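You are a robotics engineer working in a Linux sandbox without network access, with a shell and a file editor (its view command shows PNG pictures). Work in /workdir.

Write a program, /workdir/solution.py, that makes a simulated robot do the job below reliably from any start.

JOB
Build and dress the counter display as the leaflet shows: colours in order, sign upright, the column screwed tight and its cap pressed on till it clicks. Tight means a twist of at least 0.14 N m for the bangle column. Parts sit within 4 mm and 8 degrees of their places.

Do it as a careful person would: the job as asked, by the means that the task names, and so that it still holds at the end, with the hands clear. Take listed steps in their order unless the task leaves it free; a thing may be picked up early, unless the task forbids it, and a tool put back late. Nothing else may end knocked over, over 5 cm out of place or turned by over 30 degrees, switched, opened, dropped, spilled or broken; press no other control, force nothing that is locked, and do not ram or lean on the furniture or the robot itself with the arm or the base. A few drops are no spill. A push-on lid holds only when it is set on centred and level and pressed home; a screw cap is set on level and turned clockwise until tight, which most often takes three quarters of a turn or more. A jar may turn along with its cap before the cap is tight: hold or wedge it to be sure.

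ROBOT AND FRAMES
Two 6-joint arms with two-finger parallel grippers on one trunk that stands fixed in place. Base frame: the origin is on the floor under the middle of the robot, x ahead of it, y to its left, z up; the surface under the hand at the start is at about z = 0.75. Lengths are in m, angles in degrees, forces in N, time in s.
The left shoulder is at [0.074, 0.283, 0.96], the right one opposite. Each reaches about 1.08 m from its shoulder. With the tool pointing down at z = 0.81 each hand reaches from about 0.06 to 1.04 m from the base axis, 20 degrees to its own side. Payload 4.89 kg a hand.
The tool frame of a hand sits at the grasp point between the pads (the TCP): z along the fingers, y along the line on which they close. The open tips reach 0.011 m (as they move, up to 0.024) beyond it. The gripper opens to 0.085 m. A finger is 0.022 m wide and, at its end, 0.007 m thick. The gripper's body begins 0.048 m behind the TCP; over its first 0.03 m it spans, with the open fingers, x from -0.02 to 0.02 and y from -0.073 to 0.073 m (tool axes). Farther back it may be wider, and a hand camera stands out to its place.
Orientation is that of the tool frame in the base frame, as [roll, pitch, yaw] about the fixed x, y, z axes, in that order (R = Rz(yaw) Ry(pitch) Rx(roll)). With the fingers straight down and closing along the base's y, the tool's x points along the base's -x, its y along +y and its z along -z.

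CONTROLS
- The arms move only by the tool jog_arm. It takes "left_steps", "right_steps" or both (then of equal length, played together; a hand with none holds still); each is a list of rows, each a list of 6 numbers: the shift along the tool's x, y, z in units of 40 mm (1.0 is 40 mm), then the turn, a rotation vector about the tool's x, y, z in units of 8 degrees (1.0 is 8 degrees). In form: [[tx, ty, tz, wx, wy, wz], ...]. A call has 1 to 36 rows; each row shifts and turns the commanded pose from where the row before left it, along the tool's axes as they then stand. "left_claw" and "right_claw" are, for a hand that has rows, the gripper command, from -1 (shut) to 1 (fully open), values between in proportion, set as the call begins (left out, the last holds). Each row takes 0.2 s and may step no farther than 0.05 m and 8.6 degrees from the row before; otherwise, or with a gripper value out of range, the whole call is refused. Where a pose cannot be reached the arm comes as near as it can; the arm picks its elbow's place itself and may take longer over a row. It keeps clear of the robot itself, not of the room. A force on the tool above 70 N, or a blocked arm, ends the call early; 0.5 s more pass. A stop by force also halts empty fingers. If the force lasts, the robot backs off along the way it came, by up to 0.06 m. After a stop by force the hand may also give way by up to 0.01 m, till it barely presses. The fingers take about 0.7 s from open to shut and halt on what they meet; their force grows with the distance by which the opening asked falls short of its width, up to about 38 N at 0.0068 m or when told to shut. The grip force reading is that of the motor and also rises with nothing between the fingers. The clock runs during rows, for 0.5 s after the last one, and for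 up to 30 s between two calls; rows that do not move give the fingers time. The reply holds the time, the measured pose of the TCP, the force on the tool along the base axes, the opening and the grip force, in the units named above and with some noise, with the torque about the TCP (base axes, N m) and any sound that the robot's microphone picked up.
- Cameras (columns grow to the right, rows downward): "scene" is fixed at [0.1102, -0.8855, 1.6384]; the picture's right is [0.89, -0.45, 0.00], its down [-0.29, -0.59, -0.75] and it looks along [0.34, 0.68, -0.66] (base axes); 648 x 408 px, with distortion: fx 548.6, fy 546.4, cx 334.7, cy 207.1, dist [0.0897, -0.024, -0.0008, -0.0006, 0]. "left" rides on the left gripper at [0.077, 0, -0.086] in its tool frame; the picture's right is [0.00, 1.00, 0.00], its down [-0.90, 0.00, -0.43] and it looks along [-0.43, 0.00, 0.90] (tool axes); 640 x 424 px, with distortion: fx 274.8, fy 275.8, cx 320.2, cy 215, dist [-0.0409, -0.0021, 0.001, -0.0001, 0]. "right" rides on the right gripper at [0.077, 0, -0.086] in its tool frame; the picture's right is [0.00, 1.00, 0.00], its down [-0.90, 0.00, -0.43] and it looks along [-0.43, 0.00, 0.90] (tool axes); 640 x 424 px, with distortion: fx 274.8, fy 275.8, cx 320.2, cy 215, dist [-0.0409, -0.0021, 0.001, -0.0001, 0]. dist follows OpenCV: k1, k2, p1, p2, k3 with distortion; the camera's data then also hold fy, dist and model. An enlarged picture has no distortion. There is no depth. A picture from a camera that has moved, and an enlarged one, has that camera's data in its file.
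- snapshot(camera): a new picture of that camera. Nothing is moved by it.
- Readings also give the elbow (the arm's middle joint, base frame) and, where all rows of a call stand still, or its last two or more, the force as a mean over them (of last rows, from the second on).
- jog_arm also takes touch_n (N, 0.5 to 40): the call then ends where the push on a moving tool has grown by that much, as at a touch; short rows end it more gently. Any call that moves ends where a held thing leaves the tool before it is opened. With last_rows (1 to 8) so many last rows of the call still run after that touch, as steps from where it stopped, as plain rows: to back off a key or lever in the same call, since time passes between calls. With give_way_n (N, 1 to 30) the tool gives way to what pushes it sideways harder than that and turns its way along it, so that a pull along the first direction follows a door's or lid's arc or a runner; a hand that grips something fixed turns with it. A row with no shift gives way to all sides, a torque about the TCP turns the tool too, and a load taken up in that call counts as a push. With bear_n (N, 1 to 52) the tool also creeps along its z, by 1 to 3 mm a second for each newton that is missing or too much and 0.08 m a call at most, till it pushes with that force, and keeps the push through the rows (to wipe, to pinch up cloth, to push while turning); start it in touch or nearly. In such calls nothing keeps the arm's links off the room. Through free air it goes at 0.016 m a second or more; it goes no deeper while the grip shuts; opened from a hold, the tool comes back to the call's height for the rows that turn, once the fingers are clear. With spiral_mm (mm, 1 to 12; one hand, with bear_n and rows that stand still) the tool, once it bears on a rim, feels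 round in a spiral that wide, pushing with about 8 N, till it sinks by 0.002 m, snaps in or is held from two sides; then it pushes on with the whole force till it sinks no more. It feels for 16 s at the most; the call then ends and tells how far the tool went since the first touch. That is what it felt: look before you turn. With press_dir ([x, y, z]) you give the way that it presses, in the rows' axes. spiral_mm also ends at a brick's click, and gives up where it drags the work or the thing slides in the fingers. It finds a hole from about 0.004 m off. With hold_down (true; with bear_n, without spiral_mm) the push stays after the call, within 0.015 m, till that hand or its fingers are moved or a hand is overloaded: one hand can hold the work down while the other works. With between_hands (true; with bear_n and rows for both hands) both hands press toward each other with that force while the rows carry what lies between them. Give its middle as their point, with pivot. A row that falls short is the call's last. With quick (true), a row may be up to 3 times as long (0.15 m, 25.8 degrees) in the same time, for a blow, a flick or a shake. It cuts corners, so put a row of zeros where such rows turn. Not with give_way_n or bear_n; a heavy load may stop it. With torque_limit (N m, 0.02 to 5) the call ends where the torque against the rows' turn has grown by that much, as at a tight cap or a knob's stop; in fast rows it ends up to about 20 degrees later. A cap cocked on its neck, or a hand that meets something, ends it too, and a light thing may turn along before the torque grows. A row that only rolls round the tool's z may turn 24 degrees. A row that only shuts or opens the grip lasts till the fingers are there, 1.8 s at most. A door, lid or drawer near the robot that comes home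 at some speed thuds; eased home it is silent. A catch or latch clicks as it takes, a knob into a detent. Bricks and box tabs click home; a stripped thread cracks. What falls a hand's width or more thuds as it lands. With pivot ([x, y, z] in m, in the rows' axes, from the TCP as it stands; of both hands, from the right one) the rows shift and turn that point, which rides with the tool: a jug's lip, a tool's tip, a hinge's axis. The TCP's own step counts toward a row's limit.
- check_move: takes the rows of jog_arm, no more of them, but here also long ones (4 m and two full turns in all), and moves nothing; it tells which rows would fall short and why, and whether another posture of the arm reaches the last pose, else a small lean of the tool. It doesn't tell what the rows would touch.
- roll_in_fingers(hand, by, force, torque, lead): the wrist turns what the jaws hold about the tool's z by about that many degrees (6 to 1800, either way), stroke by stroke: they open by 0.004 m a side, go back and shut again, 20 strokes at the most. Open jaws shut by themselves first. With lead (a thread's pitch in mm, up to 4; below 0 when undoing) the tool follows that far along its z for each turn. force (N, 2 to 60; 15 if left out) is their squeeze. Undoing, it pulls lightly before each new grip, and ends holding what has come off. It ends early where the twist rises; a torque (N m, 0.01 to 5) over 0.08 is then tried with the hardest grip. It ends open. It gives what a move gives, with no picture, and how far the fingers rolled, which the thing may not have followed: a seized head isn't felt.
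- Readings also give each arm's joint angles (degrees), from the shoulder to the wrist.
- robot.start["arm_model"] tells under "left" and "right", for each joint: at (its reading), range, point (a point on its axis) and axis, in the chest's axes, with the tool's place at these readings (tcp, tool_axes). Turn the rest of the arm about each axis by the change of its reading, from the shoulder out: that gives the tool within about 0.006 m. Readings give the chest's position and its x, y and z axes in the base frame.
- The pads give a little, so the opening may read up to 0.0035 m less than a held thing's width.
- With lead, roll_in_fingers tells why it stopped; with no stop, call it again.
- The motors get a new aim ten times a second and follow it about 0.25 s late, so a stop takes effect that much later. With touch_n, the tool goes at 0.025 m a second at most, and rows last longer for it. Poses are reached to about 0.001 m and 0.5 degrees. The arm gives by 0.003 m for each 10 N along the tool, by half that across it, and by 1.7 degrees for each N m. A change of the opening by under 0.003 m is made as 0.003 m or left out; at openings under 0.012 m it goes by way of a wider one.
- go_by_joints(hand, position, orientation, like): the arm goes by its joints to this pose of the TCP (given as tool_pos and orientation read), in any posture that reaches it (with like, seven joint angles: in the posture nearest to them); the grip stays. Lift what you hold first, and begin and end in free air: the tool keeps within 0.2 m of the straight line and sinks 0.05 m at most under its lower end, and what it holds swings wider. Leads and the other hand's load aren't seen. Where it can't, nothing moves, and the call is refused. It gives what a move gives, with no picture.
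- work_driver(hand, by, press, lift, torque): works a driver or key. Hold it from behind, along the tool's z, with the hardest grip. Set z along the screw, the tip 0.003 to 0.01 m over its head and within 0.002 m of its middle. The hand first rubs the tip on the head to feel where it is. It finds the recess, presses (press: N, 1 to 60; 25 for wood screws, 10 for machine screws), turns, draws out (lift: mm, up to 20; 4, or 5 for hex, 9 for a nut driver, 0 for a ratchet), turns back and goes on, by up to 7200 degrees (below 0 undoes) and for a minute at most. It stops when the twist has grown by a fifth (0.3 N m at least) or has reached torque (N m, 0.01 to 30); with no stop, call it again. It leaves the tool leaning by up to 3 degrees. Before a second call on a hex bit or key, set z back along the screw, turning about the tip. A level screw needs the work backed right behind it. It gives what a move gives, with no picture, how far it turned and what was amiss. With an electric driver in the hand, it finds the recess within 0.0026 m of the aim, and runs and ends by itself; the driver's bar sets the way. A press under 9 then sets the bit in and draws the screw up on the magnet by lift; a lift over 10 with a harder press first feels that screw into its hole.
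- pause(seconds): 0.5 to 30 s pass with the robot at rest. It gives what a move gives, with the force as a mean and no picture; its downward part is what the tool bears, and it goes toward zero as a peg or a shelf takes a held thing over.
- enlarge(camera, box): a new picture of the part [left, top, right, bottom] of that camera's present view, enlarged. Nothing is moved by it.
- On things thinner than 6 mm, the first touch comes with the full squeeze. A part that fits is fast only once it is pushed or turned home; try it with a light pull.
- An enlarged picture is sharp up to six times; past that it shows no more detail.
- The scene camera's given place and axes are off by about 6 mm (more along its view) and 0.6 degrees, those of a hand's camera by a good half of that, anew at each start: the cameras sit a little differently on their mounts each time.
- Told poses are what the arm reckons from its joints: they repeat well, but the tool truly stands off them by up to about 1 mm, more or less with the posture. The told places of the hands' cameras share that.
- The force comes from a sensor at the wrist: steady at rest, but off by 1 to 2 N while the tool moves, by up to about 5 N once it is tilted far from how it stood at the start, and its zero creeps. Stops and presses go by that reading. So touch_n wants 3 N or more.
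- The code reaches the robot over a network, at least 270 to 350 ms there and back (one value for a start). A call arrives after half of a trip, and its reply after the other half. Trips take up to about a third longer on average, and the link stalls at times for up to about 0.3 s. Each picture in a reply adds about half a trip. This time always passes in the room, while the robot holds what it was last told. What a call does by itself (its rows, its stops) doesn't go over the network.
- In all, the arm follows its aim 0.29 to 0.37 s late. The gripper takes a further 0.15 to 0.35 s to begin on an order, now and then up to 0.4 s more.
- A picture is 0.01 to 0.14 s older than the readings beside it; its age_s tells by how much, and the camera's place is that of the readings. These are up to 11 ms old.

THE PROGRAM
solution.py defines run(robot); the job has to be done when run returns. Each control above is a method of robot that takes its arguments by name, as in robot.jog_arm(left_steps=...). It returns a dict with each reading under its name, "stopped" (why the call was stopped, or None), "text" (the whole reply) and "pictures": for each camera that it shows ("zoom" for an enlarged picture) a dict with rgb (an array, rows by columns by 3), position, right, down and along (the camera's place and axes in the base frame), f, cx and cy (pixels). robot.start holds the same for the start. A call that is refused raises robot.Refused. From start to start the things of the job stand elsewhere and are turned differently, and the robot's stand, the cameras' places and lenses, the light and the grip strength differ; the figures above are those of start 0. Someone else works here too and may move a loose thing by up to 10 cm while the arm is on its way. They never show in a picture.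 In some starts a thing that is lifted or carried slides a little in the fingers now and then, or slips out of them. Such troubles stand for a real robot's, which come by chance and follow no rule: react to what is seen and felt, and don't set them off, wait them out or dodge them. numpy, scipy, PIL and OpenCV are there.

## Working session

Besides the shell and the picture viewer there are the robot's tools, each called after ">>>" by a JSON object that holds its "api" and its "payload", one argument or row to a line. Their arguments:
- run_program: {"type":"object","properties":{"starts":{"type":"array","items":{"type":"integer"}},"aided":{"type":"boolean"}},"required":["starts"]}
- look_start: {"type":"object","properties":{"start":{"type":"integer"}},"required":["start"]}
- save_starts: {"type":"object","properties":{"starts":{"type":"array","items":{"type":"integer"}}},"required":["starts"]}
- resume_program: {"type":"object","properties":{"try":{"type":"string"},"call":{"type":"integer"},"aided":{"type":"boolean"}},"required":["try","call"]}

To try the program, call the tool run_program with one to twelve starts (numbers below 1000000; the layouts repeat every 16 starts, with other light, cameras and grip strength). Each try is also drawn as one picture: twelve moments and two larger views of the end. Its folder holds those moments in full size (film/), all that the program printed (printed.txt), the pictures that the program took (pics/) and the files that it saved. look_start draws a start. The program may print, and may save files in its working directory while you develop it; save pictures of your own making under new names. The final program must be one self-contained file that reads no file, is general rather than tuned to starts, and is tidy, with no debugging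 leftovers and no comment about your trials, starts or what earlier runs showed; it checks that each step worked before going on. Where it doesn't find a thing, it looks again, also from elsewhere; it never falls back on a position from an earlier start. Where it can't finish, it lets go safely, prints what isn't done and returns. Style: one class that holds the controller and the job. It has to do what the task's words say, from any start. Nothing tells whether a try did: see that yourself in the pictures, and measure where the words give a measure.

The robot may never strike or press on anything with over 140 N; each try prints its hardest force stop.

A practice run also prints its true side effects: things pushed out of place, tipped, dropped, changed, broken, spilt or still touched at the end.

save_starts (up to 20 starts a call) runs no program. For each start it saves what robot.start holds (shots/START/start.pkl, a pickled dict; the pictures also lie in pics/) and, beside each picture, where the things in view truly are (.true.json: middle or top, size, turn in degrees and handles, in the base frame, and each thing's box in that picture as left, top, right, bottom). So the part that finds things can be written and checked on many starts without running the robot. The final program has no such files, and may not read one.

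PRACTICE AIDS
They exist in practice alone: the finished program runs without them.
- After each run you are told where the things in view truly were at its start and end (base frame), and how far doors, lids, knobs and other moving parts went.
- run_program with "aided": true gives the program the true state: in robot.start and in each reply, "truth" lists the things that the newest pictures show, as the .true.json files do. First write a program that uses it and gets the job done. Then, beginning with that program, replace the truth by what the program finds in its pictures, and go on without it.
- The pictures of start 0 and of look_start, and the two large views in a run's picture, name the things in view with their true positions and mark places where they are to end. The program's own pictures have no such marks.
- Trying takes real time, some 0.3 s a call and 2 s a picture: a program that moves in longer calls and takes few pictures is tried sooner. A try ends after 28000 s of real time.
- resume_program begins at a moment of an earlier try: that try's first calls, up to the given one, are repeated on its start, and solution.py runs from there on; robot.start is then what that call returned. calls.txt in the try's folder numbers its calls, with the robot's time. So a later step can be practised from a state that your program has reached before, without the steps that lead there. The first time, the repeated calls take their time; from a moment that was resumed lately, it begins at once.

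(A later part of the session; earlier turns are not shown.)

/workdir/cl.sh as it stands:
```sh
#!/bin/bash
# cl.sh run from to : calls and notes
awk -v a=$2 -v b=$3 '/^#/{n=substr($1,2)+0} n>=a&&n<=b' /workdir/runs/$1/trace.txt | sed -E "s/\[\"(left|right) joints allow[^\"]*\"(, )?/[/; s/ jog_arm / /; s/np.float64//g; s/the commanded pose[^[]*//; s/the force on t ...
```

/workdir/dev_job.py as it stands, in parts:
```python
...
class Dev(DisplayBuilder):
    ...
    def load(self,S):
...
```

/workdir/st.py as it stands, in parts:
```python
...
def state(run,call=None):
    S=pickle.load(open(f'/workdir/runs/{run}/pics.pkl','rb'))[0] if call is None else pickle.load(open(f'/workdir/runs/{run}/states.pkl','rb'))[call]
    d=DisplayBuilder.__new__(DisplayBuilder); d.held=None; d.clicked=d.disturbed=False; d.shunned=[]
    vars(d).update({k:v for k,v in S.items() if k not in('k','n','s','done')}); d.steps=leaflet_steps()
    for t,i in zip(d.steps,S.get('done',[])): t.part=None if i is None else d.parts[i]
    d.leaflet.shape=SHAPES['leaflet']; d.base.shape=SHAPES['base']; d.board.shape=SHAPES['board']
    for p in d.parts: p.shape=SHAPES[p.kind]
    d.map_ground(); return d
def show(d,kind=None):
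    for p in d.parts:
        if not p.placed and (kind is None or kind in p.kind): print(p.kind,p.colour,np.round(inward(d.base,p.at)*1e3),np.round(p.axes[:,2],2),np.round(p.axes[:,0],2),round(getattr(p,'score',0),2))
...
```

```bash
cd /workdir; ./cl.sh 036_start59 1270 1330 160 | grep -v -E 'fits|truth' | cut -c1-165
```

```text
#1270 left 13 {c1.0} p=[0.3488,0.3601,1.0986] F=[0.9,0.3,0.7] M=[-0.04,0.14,0.02] w=0.0851 g=0.0
#1271 right 15 {c1.0} p=[0.8829,-0.2904,0.9373] F=[1.8,-0.2,0.4] M=[0.01,0.28,0.0] w=0.0848 g=0.1
#1273 right 10 {c1.0} p=[0.9047,-0.327,0.9373] F=[1.8,0.4,0.8] M=[-0.08,0.27,0.0] w=0.0848 g=0.1
#1274 right 3 p=[0.903,-0.3273,0.9392] F=[2.1,0.3,0.6] M=[-0.06,0.32,-0.02] w=0.0848 g=0.1
#1276 right 18 {c1.0} p=[0.8824,-0.3144,0.9395] F=[2.3,0.0,0.8] M=[-0.02,0.33,-0.01] w=0.0848 g=0.1
#1278 right 8 {c1.0} p=[0.8041,-0.4565,0.9397] F=[1.7,-0.3,0.8] M=[0.03,0.27,0.01] w=0.0848 g=0.1
#1280 right 7 {c1.0} p=[0.6076,-0.4494,0.9398] F=[1.8,-0.2,0.7] M=[0.01,0.28,-0.01] w=0.0848 g=0.0
#1282 right 11 {c1.0} p=[0.6512,-0.4292,0.9395] F=[1.2,-0.1,0.6] M=[-0.02,0.18,0.0] w=0.0848 g=0.0
#1284 right 7 {c1.0} p=[0.437,-0.4289,0.9394] F=[1.9,0.2,0.8] M=[-0.04,0.29,-0.01] w=0.0848 g=0.1
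#1286 right 20 {c1.0} p=[0.9148,-0.2846,0.8463] F=[1.8,0.1,0.2] M=[-0.03,0.26,0.04] w=0.0848 g=0.0
#1288 right 14 {c1.0} p=[0.9111,-0.2616,0.8462] F=[1.8,-0.1,0.1] M=[0.0,0.27,-0.01] w=0.0848 g=0.1
   >> inspect medium post white s0.72 tilt90.6 moved[ 0.2   0.32 -1.3 ] err[-0.89  0.71 -0.6 ] t90
   >> off [ 431.  -310.6  -41.2] 90.6
   >> plan (right,True,45,2.5,4.6,12,7,0.0)
#1290 right 2 p=[0.9113,-0.2618,0.8907] F=[2.1,-0.1,-0.3] M=[-0.01,0.29,-0.03] w=0.0848 g=0.1
#1291 right 21 {c-0.04} p=[0.9326,-0.309,0.8118] F=[0.5,0.4,2.6] M=[-0.32,0.09,0.06] w=0.0413 g=0.1
   >> last medium post white s0.76 tilt90.6 moved[ 0.39 -0.15  0.  ] err[-0.49  0.56 -0.6 ] t90
#1293 right 7 {touch_n: 6} p=[0.9338,-0.2853,0.7885] F=[0.6,-0.4,2.1] M=[-0.18,0.1,0.09] w=0.0413 g=0.0
#1294 right 9 {touch_n: 6} p=[0.9334,-0.2767,0.7795] F=[0.1,-0.3,2.4] M=[-0.23,0.05,0.04] w=0.0413 g=0.1
#1295 right 3 {c-0.69} p=[0.9334,-0.2767,0.7796] F=[0.2,-0.1,2.3] M=[-0.24,0.05,0.05] w=0.0224 g=22.4
#1296 right 18 {touch_n: 10} p=[0.9339,-0.2768,0.8092] F=[0.4,-0.3,1.8] M=[-0.18,0.08,0.04] w=0.0224 g=22.1
#1297 right 36 p=[0.4868,0.0474,0.8339] F=[2.2,0.7,-0.5] M=[-0.09,0.2,-0.13] w=0.0224 g=21.6
#1298 right 1 p=[0.4869,0.0474,0.8342] F=[2.0,0.6,-0.6] M=[-0.09,0.17,-0.11] w=0.0224 g=21.7
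   >> holes [2 3] [[-0.06,-0.07],[0.09,0.71]]
   >> held medium post white s0.41 tilt0.1  err[-0.48 -0.05 -0.26] t1 [0.28 0.   0.  ] 0.0 [0.61 0.42 0.42 0.19 0.42 0.13 0.42 0.42]
#1301 right 4 {touch_n: 10} p=[0.4868,0.0473,0.8268] F=[2.2,-0.1,-0.7] M=[-0.02,0.18,-0.05] w=0.0224 g=21.7
#1302 right 12 {touch_n: 5} p=[0.4867,0.0484,0.8121] F=[2.3,0.7,-0.2] M=[-0.05,0.23,-0.1] w=0.0224 g=21.8 row 10 : TOUCH;
   >> seat [-0.3 -0.4  1.1]
#1303 right 9 {touch_n: 12} p=[0.4872,0.0484,0.8111] F=[3.9,2.8,-0.2] M=[-0.01,0.15,-0.05] w=0.0224 g=21.9 row 6 : TOUCH;
   >> push [ 0.2 -0.4  0.1]
#1304 right 3 {c-0.04} p=[0.4864,0.0472,0.811] F=[2.8,0.4,-0.3] M=[-0.05,0.25,-0.11] w=0.0416 g=0.1
#1305 right 8 p=[0.4568,0.056,0.843] F=[2.5,0.3,-0.5] M=[-0.05,0.19,-0.12] w=0.0416 g=0.0
#1306 right 2 p=[0.4559,0.056,0.8808] F=[2.1,0.4,-0.9] M=[-0.07,0.11,-0.12] w=0.0416 g=0.1
#1307 right 15 {c1.0} p=[0.5497,0.0497,0.9737] F=[1.2,-0.4,0.6] M=[0.03,0.15,0.0] w=0.0851 g=0.1
   >> base 0.82 [0.07 0.38 0.  ] 0.21
   >> advance call 1308
#1309 right 9 {c1.0} p=[0.4864,0.0282,0.8853] F=[1.3,-0.2,0.6] M=[0.0,0.2,0.04] w=0.0851 g=0.1
#1311 right 13 {c1.0} p=[0.4866,0.0579,0.8851] F=[1.9,-0.1,-0.1] M=[-0.01,0.26,-0.03] w=0.0851 g=0.1
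   >> inspect medium post white s0.68 tilt0.0 moved[-0.22  0.14 -0.06] err[-0.36  0.17 -0.38] t0
   >> off [ 0.  -0.2  0.4] 0.0
   >> ==== step 13 tall post white call 1312
#1313 right 13 {c1.0} p=[0.3505,-0.3606,1.0999] F=[1.5,0.4,0.2] M=[-0.07,0.23,-0.01] w=0.0851 g=0.1
#1314 left 11 {c1.0} p=[0.4528,0.2446,0.8543] F=[1.0,-0.2,0.9] M=[0.0,0.15,0.06] w=0.0851 g=0.1
#1316 left 17 {c1.0} p=[0.4526,0.275,0.8542] F=[0.2,-0.3,0.5] M=[0.05,0.02,0.06] w=0.0851 g=0.0
   >> inspect tall post white s0.80 tilt90.1 moved[-0.12 -0.17 -0.19] err[-0.19  0.8  -0.73] t90
   >> off [-32.8 170.2 -36.3] 90.1
   >> plan
   >> drag [-72. -19.   0.] [-76. 207.  27.]
#1318 left 2 p=[0.4526,0.2747,0.8894] F=[0.1,0.4,-0.1] M=[-0.06,0.01,0.02] w=0.0851 g=0.1
#1319 left 22 {c-1.0} p=[0.468,0.259,0.8422] F=[0.5,0.2,0.5] M=[-0.03,0.06,0.04] w=0.0 g=18.9
#1320 left 26 {touch_n: 4} p=[0.4678,0.2593,0.8082] F=[0.8,-0.1,1.0] M=[0.02,0.11,0.05] w=0.0 g=19.3 row 19 : TOUCH;
#1321 left 36 {bear_n: 5,} p=[0.399,0.2407,0.791] F=[0.8,-0.8,0.5] M=[0.12,0.12,0.05] w=0.0 g=20.0
#1322 left 6 {bear_n: 5,} p=[0.3916,0.2393,0.7855] F=[-1.2,0.6,6.4] M=[-0.01,0.04,0.03] w=0.0 g=16.4
#1323 left 3 p=[0.3915,0.2392,0.7856] F=[-0.1,-0.4,0.6] M=[0.06,-0.01,0.04] w=0.0 g=19.2
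#1324 left 7 p=[0.391,0.2392,0.8207] F=[0.5,-0.8,0.5] M=[0.1,0.05,0.03] w=0.0 g=18.9
   >> advance call 1324
#1325 left 3 p=[0.3915,0.2386,0.8761] F=[0.6,-0.5,0.1] M=[0.06,0.08,0.03] w=0.0 g=19.0
#1326 left 11 {c1.0} p=[0.4532,0.244,0.8559] F=[0.8,-0.4,0.7] M=[0.06,0.13,0.06] w=0.0851 g=0.0
#1328 left 17 {c1.0} p=[0.4534,0.2737,0.8558] F=[0.0,-0.8,0.2] M=[0.11,-0.02,0.07] w=0.0851 g=0.0
   >> inspect tall post white s0.53 tilt89.8 moved[-24.04  -7.88   0.29]
#1330 left 17 {c1.0} p=[0.4291,0.2358,0.8556] F=[0.4,0.4,0.8] M=[-0.08,0.08,0.03] w=0.0848 g=0.0
```

```bash
cd /workdir; ./cl.sh 036_start59 1083 1256 150 | grep -E 'inspect|thud|left the|force|blocked|missing|TOUCH' | cut -c1-165; python3 - <<'E'
from st import *
d=state('035_start59',1083); show(d,'post')
d=state('035_start59',900) if 900 in pickle.load(open('/workdir/runs/035_start59/states.pkl','rb')) else None
d=state('035_start59',833); show(d,'post')
E
```

```text
   >> inspect tall post white s0.81 tilt0.3 moved[-0.08  0.09  0.05] err[-0.32  0.49  0.05] t0
   >> inspect short post white s0.06 tilt89.8 moved[ 1.77 -1.04 -1.2 ]
   >> inspect medium post white s0.83 tilt0.2 moved[ 13.83  20.58 -33.01] err[-0.65  0.61 -6.65] t0
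   >> inspect medium post white s0.82 tilt0.1 moved[ 0.4  -0.06 -0.39] err[-0.25  0.55 -7.39] t0
#1108 left 26 {touch_n: 4} p=[0.508,0.2381,0.8655] F=[1.3,-0.2,0.4] M=[0.03,0.16,0.03] w=0.0 g=18.6 row 13 : TOUCH;
   >> inspect tall post white s0.81 tilt90.2 moved[  8.94  -5.18 -21.74] err[ 0.06 -0.13 -0.74] t90
   >> inspect tall post white s0.80 tilt90.1 moved[-0.32  0.22  0.04] err[-0.26  0.1  -0.69] t90
   >> inspect medium post white s0.46 tilt88.5 moved[-19.87  11.41 -28.08]
   >> inspect tall post white s0.85 tilt90.0 moved[-18.99  11.16  -0.18] err[-0.18  0.06 -0.27] t90
   >> inspect tall post white s0.82 tilt90.1 moved[ 0.1  -0.09 -0.27] err[-0.07 -0.03 -0.54] t90
   >> inspect tall post white s0.18 tilt106.7 moved[-13.99   5.91 -11.74]
   >> inspect medium post white s0.33 tilt60.5 moved[  8.53  21.16 -19.81]
   >> inspect tall post white s0.15 tilt97.4 moved[-11.12   3.21  -2.92]
   >> inspect medium post white s0.29 tilt54.9 moved[-10.6   13.05  -6.94]
tall post white [-34. 185.  20.] [-0. -0.  1.] [-0.84 -0.55 -0.  ] 0.67
tall post white [-34. 185.  20.] [-0. -0.  1.] [-0.99 -0.14 -0.  ] 0.65
medium post white [  62. -221.   -8.] [-1. -0. -0.] [ 0.  0. -1.] 0.66
```

```bash
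cd /workdir; ls; wc -l src/*.py
```

```text
base.py
build.py
cal.pkl
cal0.py
cl.sh
core.py
dev_job.py
dev_probe.py
dev_survey.py
ed.py
ev.sh
hooks.py
meas.py
mkcache.py
mkstate.py
mont.py
off.py
pics
pv.py
runs
shots
show.py
solution.py
src
st.py
start0
states.pkl
t_b.py
t_cal.py
t_cal2.py
t_cap.py
t_col.py
t_fitshape.py
t_h.py
t_h2.py
t_id.py
t_leaf.py
t_lean.py
t_ortho.py
t_p.py
t_plan.py
t_print.py
t_r.py
t_r2.py
t_re.py
t_s.py
t_seed.py
t_shape.py
t_shape2.py
t_shape3.py
t_v.py
t_wb.py
t_x.py
tr.sh
v
   430 src/00_head.py
    23 src/10_class.py
   189 src/20_move.py
   263 src/30_see.py
   208 src/40_find.py
    83 src/50_survey.py
   150 src/60_plan.py
   427 src/70_handle.py
    96 src/80_job.py
  1869 total
```

```bash
cd /workdir; cat src/00_head.py src/10_class.py
```

```text
"""Builds and dresses the counter display that the leaflet shows.

The hand cameras are calibrated on the holes of the display's base. Every part is then found by
fitting its outline to the edges in several pictures, gripped where the hand has room, measured
again in the fingers, set in its place by feel and looked at once more.
"""
import functools
import itertools
from types import SimpleNamespace as Record

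import cv2
import numpy as np
from scipy import ndimage
from scipy.optimize import least_squares
from scipy.spatial.transform import Rotation

MM = 0.001
UP = np.array([0.0, 0.0, 1.0])
SIDE = {"left": 1, "right": -1}

# How far the hand keeps from a part before and after a grip, and from everything while it travels.
STAND_OFF = 0.045
CLEAR = 0.016

# How far the arm gives for each newton.
ARM_GIVE = 0.00042

# The maps that are drawn from a picture are kept as whole numbers of this step.
GRAIN = np.float32(0.0002)

# The hand camera's nominal mount in the tool frame; the axes are right, down and along.
CAMERA_AT = np.array([0.077, 0.0, -0.086])
CAMERA_AXES = np.array([[0.0, -0.9022, -0.4313], [1.0, 0.0, 0.0], [0.0, -0.4313, 0.9022]])

# Places on the display, from the middle of the top face of its base.
POST_HOLES = np.array([[-40, y, 0] for y in (125, 81, 37, -7, -51)]) * MM
HOLDER_HOLES = np.array([[45, 115, 0], [45, -41, 0]]) * MM
HOLES = np.vstack([POST_HOLES, HOLDER_HOLES])
STUD = np.array([5, -107, 0]) * MM
BASE_TOP = 0.782
TABLE_TOP = 0.75

# Places on the work board, from the same point.
RACK_HOLES = np.array([[x, y, -6] for x, ys in ((15, (201, 260, 320)), (70, (201, 244, 287, 330))) for y in ys]) * MM
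SIGN_STAND = np.array([-150, 0, -20]) * MM
BENCH = np.array([[-250, 300], [-520, 520]]) * MM
TABLE = np.array([[-250, 520], [-680, 620]]) * MM
WALLS = np.array([540, 635]) * MM

# The views of each hand's half of the bench, and of the table beyond it: a point in m, a yaw and a slant.
BENCH_VIEWS = ((-0.14, 0.1, 0, 12), (-0.14, 0.33, 0, 12), (0.11, 0.33, 0, 30), (0.13, 0.11, 0, 30), (0.1, 0.3, 70, 35),
               (-0.12, 0.32, 90, 35), (-0.16, 0.12, -90, 30), (0.11, 0.14, -90, 30), (0.08, 0.1, -160, 20),
               (0.05, 0.32, -150, 25))
TABLE_VIEWS = ((0.38, 0.34, 0, 25), (0.38, 0.34, -60, 25), (0.36, 0.4, 60, 25), (0.3, 0.52, 20, 25), (0.1, 0.52, 30, 25),
               (0.1, 0.52, 100, 25), (-0.1, 0.52, 80, 25))

# What the leaflet shows: bangles from the bottom up, posts and rings from left to right.
BANGLES = ("teal", "yellow", "pink", "black")
POSTS = ("short post", "medium post", "tall post", "medium post", "short post")
RINGS = ("red", "orange", "green", "blue", "purple")
HUES = {"red": -2, "orange": 25, "gold": 41, "yellow": 46, "green": 134, "teal": 175, "blue": 223,
        "purple": 268, "pink": -15, "wine": -12}
LIKE_WOOD = ("orange", "gold", "yellow")

# The mat's red, green and blue, where the top of the base has a brightness of one.
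MAT_COLOUR = np.array([0.337, 0.344, 0.358])

# The kinds and colours to look for, those that are hardest to mistake first.
STOCK = [(("bangle",), colour) for colour in BANGLES] + [(("ring",), colour) for colour in RINGS] + [
    (("cap",), "gold"), (("sign",), "wine"), (("holder",), "gold"), (("column",), "white"), (POSTS, "white")]

# The shifts with which a part is set down again when it has landed on the rim of its hole.
HOPS = np.array([(0, 0, 0)] + [(radius * np.cos(way), radius * np.sin(way), 0) for radius, first in ((0.9, 0), (1.6, 30))
                               for way in np.radians(first + np.array([0, 120, 240, 60, 180, 300]))]) * MM

# The heights over the display at which a fallen part may have been caught.
LIFTS = np.arange(0, 81, 10) * MM

# The twist, in N m, to which the column is screwed; it has to reach 0.14.
TIGHT = 0.22

# How well a fitted part has to agree with the pictures.
POSSIBLE, LIKELY, SURE = 0.28, 0.42, 0.6


def family(kind):
    """The kinds of part that may be taken for this one."""
    return POSTS if kind in POSTS else (kind,)


def other_hand(hand):
    return "left" if hand == "right" else "right"


def nearer_hand(point):
    return "left" if point[1] > 0 else "right"


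def unit(vector):
    vector = np.asarray(vector, float)
    return vector / (np.linalg.norm(vector, axis=-1, keepdims=True) + 1e-12)


def turn(vector):
    """The rotation matrix of a rotation vector."""
    return cv2.Rodrigues(np.asarray(vector, float))[0]


def turn_vector(matrix):
    return Rotation.from_matrix(matrix).as_rotvec()


def about_z(degrees):
    return turn([0.0, 0.0, np.radians(degrees)])


def swing(start, end):
    """The shortest rotation vector that takes one direction to another."""
    normal = np.cross(start, end)
    if np.linalg.norm(normal) < 1e-9:
        normal = np.cross(start, [0.6, 0.8, 0.0]) * 1e-9
    return unit(normal * 1e3) * np.arctan2(np.linalg.norm(normal), np.dot(start, end))


def angle(a, b):
    return np.degrees(np.arccos(np.clip(unit(a) @ unit(b), -1, 1)))


def facing(yaw, pitch=0.0):
    """Tool axes for fingers that point down; the camera looks towards yaw, a pitch lowers its view."""
    return about_z(yaw) @ turn([0.0, np.radians(pitch), 0.0]) @ np.diag([-1.0, 1.0, -1.0])


def posed(at, axes):
    return Record(at=np.array(at, float), axes=axes)


def shifted(pose, vector):
    return posed(pose.at + vector, pose.axes)


def outward(frame, points):
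    """Points given in a frame, as they lie outside it."""
    return frame.at + points @ frame.axes.T


def inward(frame, points):
    """Points given outside a frame, as they lie in it."""
    return (points - frame.at) @ frame.axes


def compose(frame, pose):
    return posed(outward(frame, pose.at), frame.axes @ pose.axes)


def inverse(pose):
    return posed(inward(pose, np.zeros(3)), pose.axes.T)


def apart(one, other):
    """The distance and the angle between two poses."""
    return np.linalg.norm(one.at - other.at), np.degrees(np.linalg.norm(turn_vector(one.axes.T @ other.axes)))


def glide(start, end, step, degrees=8.0, long_way=False):
    """Evenly spaced poses on a straight way; the roll about the tool's z may go the long way round."""
    lean = swing(start.axes[:, 2], end.axes[:, 2])
    rest = (turn(lean) @ start.axes).T @ end.axes
    roll = np.degrees(np.arctan2(rest[1, 0], rest[0, 0]))
    roll -= long_way * np.copysign(360, roll)
    rows = max(np.linalg.norm(end.at - start.at) / step, np.hypot(np.degrees(np.linalg.norm(lean)), roll) / degrees)
    shares = np.linspace(0, 1, int(rows) + 2)[1:]
    return [posed(start.at + t * (end.at - start.at), turn(t * lean) @ start.axes @ about_z(t * roll)) for t in shares]


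def tip_reach(opening):
    """How far the finger tips stand beyond the TCP."""
    return np.sqrt(0.0575**2 - (opening / 2 - 0.0057) ** 2) - 0.033


def make_shape(edges, distance, skin, **facts):
    """A shape from its edges, each a point, a direction and the normals of the two faces that meet there."""
    edges = np.array(edges).transpose(1, 0, 2).copy()
    faces = np.concatenate([edges[2:], (edges[2:] * edges[0]).sum(2, keepdims=True)], 2)
    core = np.random.default_rng(0).uniform(skin.min(0), skin.max(0), (1500, 3))
    return Record(edges=edges, faces=faces, distance=distance, skin=skin, size=np.ptp(skin, axis=0), extent=np.abs(skin).max(0),
                  core=core[distance(core) < -0.001][:120], **facts)


def lathe(profile, bore=0.0, chamfer=0.0):
    """A turned shape about its middle from (height, radius) pairs in mm, with a chamfered bore right through."""
    z, r = np.array(profile, float).T * MM
    z, bore, chamfer = z - z[-1] / 2, bore * MM, chamfer * MM
    wall = [(z[-1] - chamfer, bore), (z[0] + chamfer, bore)] if bore else []
    loop = np.array([(z[0], bore + chamfer), *zip(z, r), (z[-1], bore + chamfer), *wall])
    steps = np.roll(loop, -1, 0) - loop
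    normals = unit(np.c_[-steps[:, 1], steps[:, 0]])
    sides = 64

    def radial(a):
        return np.array([np.cos(a), np.sin(a), 0.0])

    def normal(k, a):
        return normals[k, 0] * UP + normals[k, 1] * radial(a)

    edges = []
    for k, (corner, step) in enumerate(zip(loop, steps)):
        if corner[1] > 0:
            count = int(np.clip(2 * np.pi * corner[1] / 0.002, 12, 72))
            edges += [(corner[0] * UP + corner[1] * radial(a), radial(a + np.pi / 2), normal(k - 1, a), normal(k, a))
                      for a in np.arange(count) * 2 * np.pi / count]
        if abs(step[0]) > 0 and corner[1] > 0:
            count = max(1, round(np.linalg.norm(step) / 0.002))
            for a, t in itertools.product(np.arange(sides) * 2 * np.pi / sides, (np.arange(count) + 0.5) / count):
                at = corner + t * step
                edges.append((at[0] * UP + at[1] * radial(a), unit(step[0] * UP + step[1] * radial(a)),
                              normal(k, a - np.pi / sides), normal(k, a + np.pi / sides)))
    heights = z + np.arange(len(z)) * 1e-9

    def distance(points):
        out = np.hypot(points[..., 0], points[..., 1])
        across = out - np.interp(points[..., 2], heights, r)
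        if bore:
            across = np.maximum(across, bore - out + np.maximum(np.abs(points[..., 2]) - z[-1] + chamfer, 0))
        along = np.abs(points[..., 2]) - z[-1]
        return np.hypot(np.maximum(across, 0), np.maximum(along, 0)) + np.minimum(np.maximum(across, along), 0)

    skin = np.array([h * UP + out * radial(a) for h, out in zip(z, r) for a in np.arange(16) * np.pi / 8])
    return make_shape(edges, distance, skin, turned=True, creased=False)


def blocks(*extents, creased=False):
    """A shape made of boxes, each given as (x0, x1, y0, y1, z0, z1) in mm."""
    bounds = np.array(extents, float).reshape(-1, 3, 2) * MM
    middles, halves = bounds.mean(2), (bounds[..., 1] - bounds[..., 0]) / 2

    def distance(points):
        out = np.abs(points[..., None, :] - middles) - halves
        return (np.linalg.norm(np.maximum(out, 0), axis=-1) + np.minimum(out.max(-1), 0)).min(-1)

    edges, axes = [], np.eye(3)
    for middle, half in zip(middles, halves):
        for k, a, b in itertools.product(range(3), (-1, 1), (-1, 1)):
            one, two = a * axes[k - 1], b * axes[k - 2]
            count = int(np.clip(half[k] / 0.001, 1, 40))
            for t in (np.arange(count) + 0.5) / count * 2 - 1:
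                at = middle + half * (one + two + t * axes[k])
                if distance(at + 0.0004 * np.array([one - two, two - one])).min() > 0:
                    edges.append((at, axes[k], one, two))
    return make_shape(edges, distance, np.array(edges)[::3, 0], turned=False, creased=creased, bounds=bounds)


def post(length):
    neck = length - 26
    return lathe([(0, 2.5), (2, 4), (12, 4), (12, 11.5), (neck - 1, 11.5), (neck, 10.5), (neck, 8),
                  (neck + 10, 8), (neck + 16, 7.1), (neck + 22, 6), (length, 3.2)])


SHAPES = {
    "holder": blocks((-4, 4, -4, 4, -48, -36), (-7, 7, -7, 7, -36, 24), (-7, -2, -7, 7, 24, 48), (2, 7, -7, 7, 24, 48),
                     creased=True),
    "sign": blocks((-1.3, 1.3, -99.7, 99.7, -32.3, 32.3)),
    "column": lathe([(0, 22.5), (56, 22.5), (59.5, 20.2), (59.5, 7.7), (66.5, 7.7), (68, 6.5)]),
    "bangle": lathe([(0, 27.1), (1.9, 28.5), (12.1, 28.5), (14, 27.1)], bore=24, chamfer=1.15),
    "cap": lathe([(0, 26.8), (10.5, 26.8), (14, 20), (17, 10), (18, 0.5)]),
    "cap's bore": lathe([(0, 8.6), (0.2, 8.6)]),
    "short post": post(52),
    "medium post": post(66),
    "tall post": post(80),
    "ring": lathe([(0, 11.1), (1.7, 13), (8.3, 13), (10, 11.1)], bore=9, chamfer=1.05),
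    "base": blocks((-75, 75, -150, 150, -20, 0), (1, 9, -111, -103, 0, 12)),
    "board": blocks((-200, 120, -370, 370, -32, -20), (-5, 90, 183, 350, -20, -6),
                    (-159.5, -153.5, -70, 70, -20, -10), (-146.5, -140.5, -70, 70, -20, -10)),
    "leaflet": blocks((-1, 1, -215, 215, -160, 160)),
    "hand": blocks((-11, 11, -46, -32, -22, 19), (-11, 11, 32, 46, -22, 19), (-20, 20, -65, 65, -100, -22),
                   (-57, 102, -38, 38, -240, -84)),
}


def leaflet_steps():
    """The leaflet's steps: each part's kind and colour, and the place of its middle on the base."""
    lengths = [SHAPES[kind].size[2] for kind in POSTS]
    steps = [("holder", "gold", hole + UP * 0.036) for hole in HOLDER_HOLES]
    steps += [("sign", "wine", HOLDER_HOLES.mean(0) + UP * 0.0945), ("column", "white", STUD + UP * 0.034)]
    steps += [("bangle", colour, STUD + UP * (0.007 + 0.014 * k)) for k, colour in enumerate(BANGLES)]
    steps += [("cap", "gold", STUD + UP * 0.069)]
    steps += [(POSTS[k], "white", POST_HOLES[k] + UP * (lengths[k] / 2 - 0.012)) for k in (0, 4, 1, 3, 2)]
    steps += [("ring", colour, POST_HOLES[k] + UP * (lengths[k] - 0.033)) for k, colour in enumerate(RINGS)]
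    return [Record(kind=kind, colour=colour, place=posed(at, np.eye(3)), part=None, tries=0, balked=False,
                   to_fasten=kind in ("column", "cap")) for kind, colour, at in steps]


def bears(lower, upper):
    """Whether the part of one step carries that of another."""
    in_line = np.array_equal(lower.place.at[:2], upper.place.at[:2])
    return (lower.kind, upper.kind) == ("holder", "sign") or lower.kind in POSTS and upper.kind == "ring" and in_line


def attitudes(tilts, step=0, spins=(0,), span=360):
    """Axes for each tilt from upright, towards all sides in steps of so many degrees."""
    return [about_z(yaw) @ turn([0.0, np.radians(tilt), 0.0]) @ about_z(spin)
            for tilt in tilts for yaw in (range(0, span, step) if tilt % 180 else [0]) for spin in spins]


# How each kind of thing may rest: a rough choice for a sweep of the bench, and a fine one.
RESTS = {
    "holder": (attitudes([0], 0, (0, 45, 90, 135)) + attitudes([90], 15, span=180),
               attitudes([0], 0, range(0, 180, 15)) + attitudes([45, 62, 78, 90, 102, 118, 135], 10, (0, 90))),
    "sign": (attitudes([0], 0, range(0, 180, 6)) + attitudes([90], 6, span=180, spins=(180,)),
             attitudes([0], 0, range(0, 180, 3)) + attitudes([90], 3, span=180) + attitudes([22, 45, 62, 77], 4)),
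    "column": (attitudes([0]) + attitudes([90], 20, span=180), attitudes([0, 75, 90, 105, 180], 12)),
    "bangle": (attitudes([0]) + attitudes([20], 90), attitudes([0, 12, 24], 30) + attitudes([90], 15, span=180)),
    "cap": (attitudes([0]) + attitudes([20], 90), attitudes([0, 12, 24, 90, 180], 30)),
    "ring": (attitudes([0]) + attitudes([42], 90) + attitudes([90], 45, span=180), attitudes([0, 22, 45, 68, 90], 30)),
    "leaflet": [about_z(yaw) @ turn([0.0, np.radians(30), 0.0]) for yaw in np.arange(-15, 16, 1.5)],
    **{kind: (attitudes([0, 90] if kind == "medium post" else [0], 22), attitudes([0, 57, 75, 90, 110], 15))
       for kind in POSTS},
}


def handling(width, band, cover, lean, entry, drops, bite=2):
    """How a kind of part is handled, from sizes in mm.

    The pads close to the width on a band of its axis and should cover so much of it. To be set in its place,
    the part is lowered by the entry, with the hand no more than the lean (in degrees) off its axis; past the
    bite it has surely gone in. It may be let go at any of the drops above its seat.
    """
    return Record(width=width * MM, band=np.array(band) * MM, cover=cover * MM, lean=lean, entry=entry * MM,
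                  drops=np.array(drops) * MM, bite=bite * MM)


HANDLING = {
    "holder": handling(14, (-36, 48), 28, 60, 12, [0]),
    "sign": handling(3, (-32, 32), 28, 0, 22, [0], bite=16),
    "column": handling(45, (-34, 22), 18, 0, 12, [0]),
    "bangle": handling(57, (-5, 5), 6, 0, 68, [3, 10]),
    "cap": handling(53.6, (-9, 1.5), 6, 0, 9, [0]),
    "short post": handling(23, (-14, -1), 10, 60, 12, [0, 5]),
    "medium post": handling(23, (-21, 6), 18, 60, 12, [0, 5]),
    "tall post": handling(23, (-28, 13), 24, 60, 12, [0, 5]),
    "ring": handling(26, (-3.5, 3.5), 4, 45, 26, [1, 10]),
}


def hand_boxes(opening):
    """The gripper as boxes in the tool frame: middles, axes and half sizes."""
    gap, tip = opening / 2, tip_reach(opening)
    knuckle = np.array([gap + 0.0075, tip - 0.0445])
    heel = knuckle + [0.018, -0.0065]
    crank_angle = 0.58 - np.arcsin((gap - 0.0057) / 0.0575)
    crank = np.array([0.0306, -0.0835]) + 0.0317 * np.array([np.cos(crank_angle), np.sin(crank_angle)])
    links = [((gap + 0.0035, tip - 0.034), (gap + 0.0035, tip - 0.0035), 0.0035, 0.011),
             ((gap + 0.01, tip - 0.04), (gap + 0.01, tip - 0.01), 0.0035, 0.008),
             (knuckle, heel, 0.006, 0.0135), (heel, crank, 0.006, 0.012),
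             ((0.0132, -0.0775), knuckle, 0.0055, 0.0195), ((0.0306, -0.0835), crank, 0.006, 0.01)]
    boxes = []
    for (start, end, thick, wide), side in itertools.product(links, (1, -1)):
        start, end = (np.array([0.0, side * y, z]) for y, z in (start, end))
        along = unit(end - start)
        boxes.append(((start + end) / 2, np.c_[[1, 0, 0], np.cross(along, [1, 0, 0]), along],
                      (wide, thick, np.linalg.norm(end - start) / 2 + thick)))
    for middle, half in (((0, 0, -0.076), (0.017, 0.028, 0.028)), ((0, 0, -0.085), (0.017, 0.042, 0.018)),
                         ((0, 0, -0.17), (0.038, 0.038, 0.07)), ((-0.044, 0, -0.103), (0.013, 0.018, 0.02)),
                         ((0.082, 0, -0.102), (0.02, 0.017, 0.018))):
        boxes.append((middle, np.eye(3), half))
    return tuple(np.array(item, float) for item in zip(*boxes))


@functools.cache
def hand_skin(millimetres):
    """Points all over the gripper at an opening, in the tool frame."""
    middles, axes, halves = hand_boxes(millimetres * MM)
    skin = []
    for middle, turned, half in zip(middles, axes, halves):
        spacing = 0.007 if middle[2] > -0.05 else 0.012
        grid = np.stack(np.meshgrid(*(np.linspace(-h, h, int(2 * h / spacing) + 2) for h in half)), -1).reshape(-1, 3)
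        skin.append(middle + grid[np.isclose(np.abs(grid), half).any(1)] @ turned.T)
    skin = np.vstack(skin)
    inside = (np.abs(np.einsum("pbi,bij->pbj", skin[:, None] - middles, axes)) < halves - 0.0005).all(2).any(1)
    return skin[~inside]


@functools.cache
def grips(kind):
    """The ways to hold a part, the firmest first, each as the part's pose in the tool frame."""
    shape, how = SHAPES[kind], HANDLING[kind]
    tip, band, fingers = tip_reach(how.width), np.linspace(*how.band, 60), hand_skin(round(how.width / MM) + 3)
    heights = np.linspace(*how.band, 8 if np.ptp(how.band) < 0.03 else 14)
    spots = np.array([(0, 3), (0, 7), (0, 10), (3.5, 3), (-3.5, 3), (7, 3), (-7, 3)]) * MM
    found = []
    for lean, (across, back), height in itertools.product(range(-135, 136, 15), spots, heights):
        axes = turn([0.0, np.radians(180 + lean), 0.0])
        middle = np.array([across, 0, tip - back]) - height * axes[:, 2]
        x, _, z = (middle + band[:, None] * axes[:, 2]).T
        hold = np.clip(np.min([0.011 - np.abs(x), tip - z, z - tip + 0.0375], 0) / 0.006, 0, 1)
        cover = hold.mean() * np.ptp(band) / how.cover
        if cover < (0.1 if kind == "holder" else 0.2) or (lean == 0 and (across or back > 0.004)):
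            continue
        cost = 2.5 * max(0, 1 - cover) + abs(lean) / 60 + abs(hold @ band / hold.sum()) / 0.08 + abs(across) / 0.03
        for spin in (0, 90) if kind == "holder" else (90,) if kind == "sign" else (0,):
            grip = Record(at=middle, axes=axes @ about_z(spin), width=how.width, lean=abs(lean), cost=cost)
            if shape.distance(inward(grip, fingers)).min() > 0.001:
                found.append(grip)
    if kind == "sign":
        found += [Record(**{**vars(grip), "at": grip.at + [slide, 0, 0], "cost": grip.cost + abs(slide) / 0.04})
                  for grip in found if not grip.lean for slide in (0.03, -0.03, 0.045, -0.045)]
    return sorted(found, key=lambda grip: grip.cost)


def edge_grips():
    """The ways to hold the sign by its long edges, with the finger tips half way down them."""
    width, axes = SHAPES["sign"].size[2], np.roll(np.eye(3), 1, 1)
    return [Record(at=np.array([along * MM, 0, tip_reach(width) + 0.0003]), axes=about_z(spin) @ axes, width=width,
                   cost=abs(along) / 20) for along in (0, 15, -15, 30, -30, 50, -50) for spin in (0, 180)]


def crowding(room):
    """The cost of having little room."""
    return 2.5 * max(0, 1 - room / 0.009) ** 2


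@functools.cache
def likenesses(kind):
    """The turns of a part that leave it the same."""
    spins = [about_z(spin) for spin in range(0, 360, 15 if SHAPES[kind].turned else 180)]
    return spins + [spin @ turn([0.0, np.pi, 0.0]) for spin in spins if kind in ("ring", "bangle")]


def backed(tool, distance):
    return shifted(tool, -distance * tool.axes[:, 2])
class DisplayBuilder:
    """The controller and the job."""

    def __init__(self, robot):
        self.robot = robot
        self.readings = dict(robot.start)
        self.arms = {hand: {key: np.array(value) for key, value in robot.start["arm_model"][hand].items()} for hand in SIDE}
        self.chest = posed(robot.start["chest position"], np.array(robot.start["chest axes"]).T)
        self.mount = {hand: np.zeros(6) for hand in SIDE}
        self.offset = {hand: np.zeros(3) for hand in SIDE}
        self.frames = {hand: Record(size=np.array(picture["rgb"].shape[1::-1]), focus=picture["f"],
                                    middle=np.array([picture["cx"], picture["cy"]]))
                       for hand, picture in robot.start["pictures"].items()}
        self.white = {}
        self.aim = {hand: self.pose(hand) for hand in SIDE}
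        self.active = None
        self.base = self.board = self.leaflet = None
        self.parts = []
        self.held = None
        self.steps = leaflet_steps()
        self.shunned = []
        self.clicked = self.disturbed = False
```

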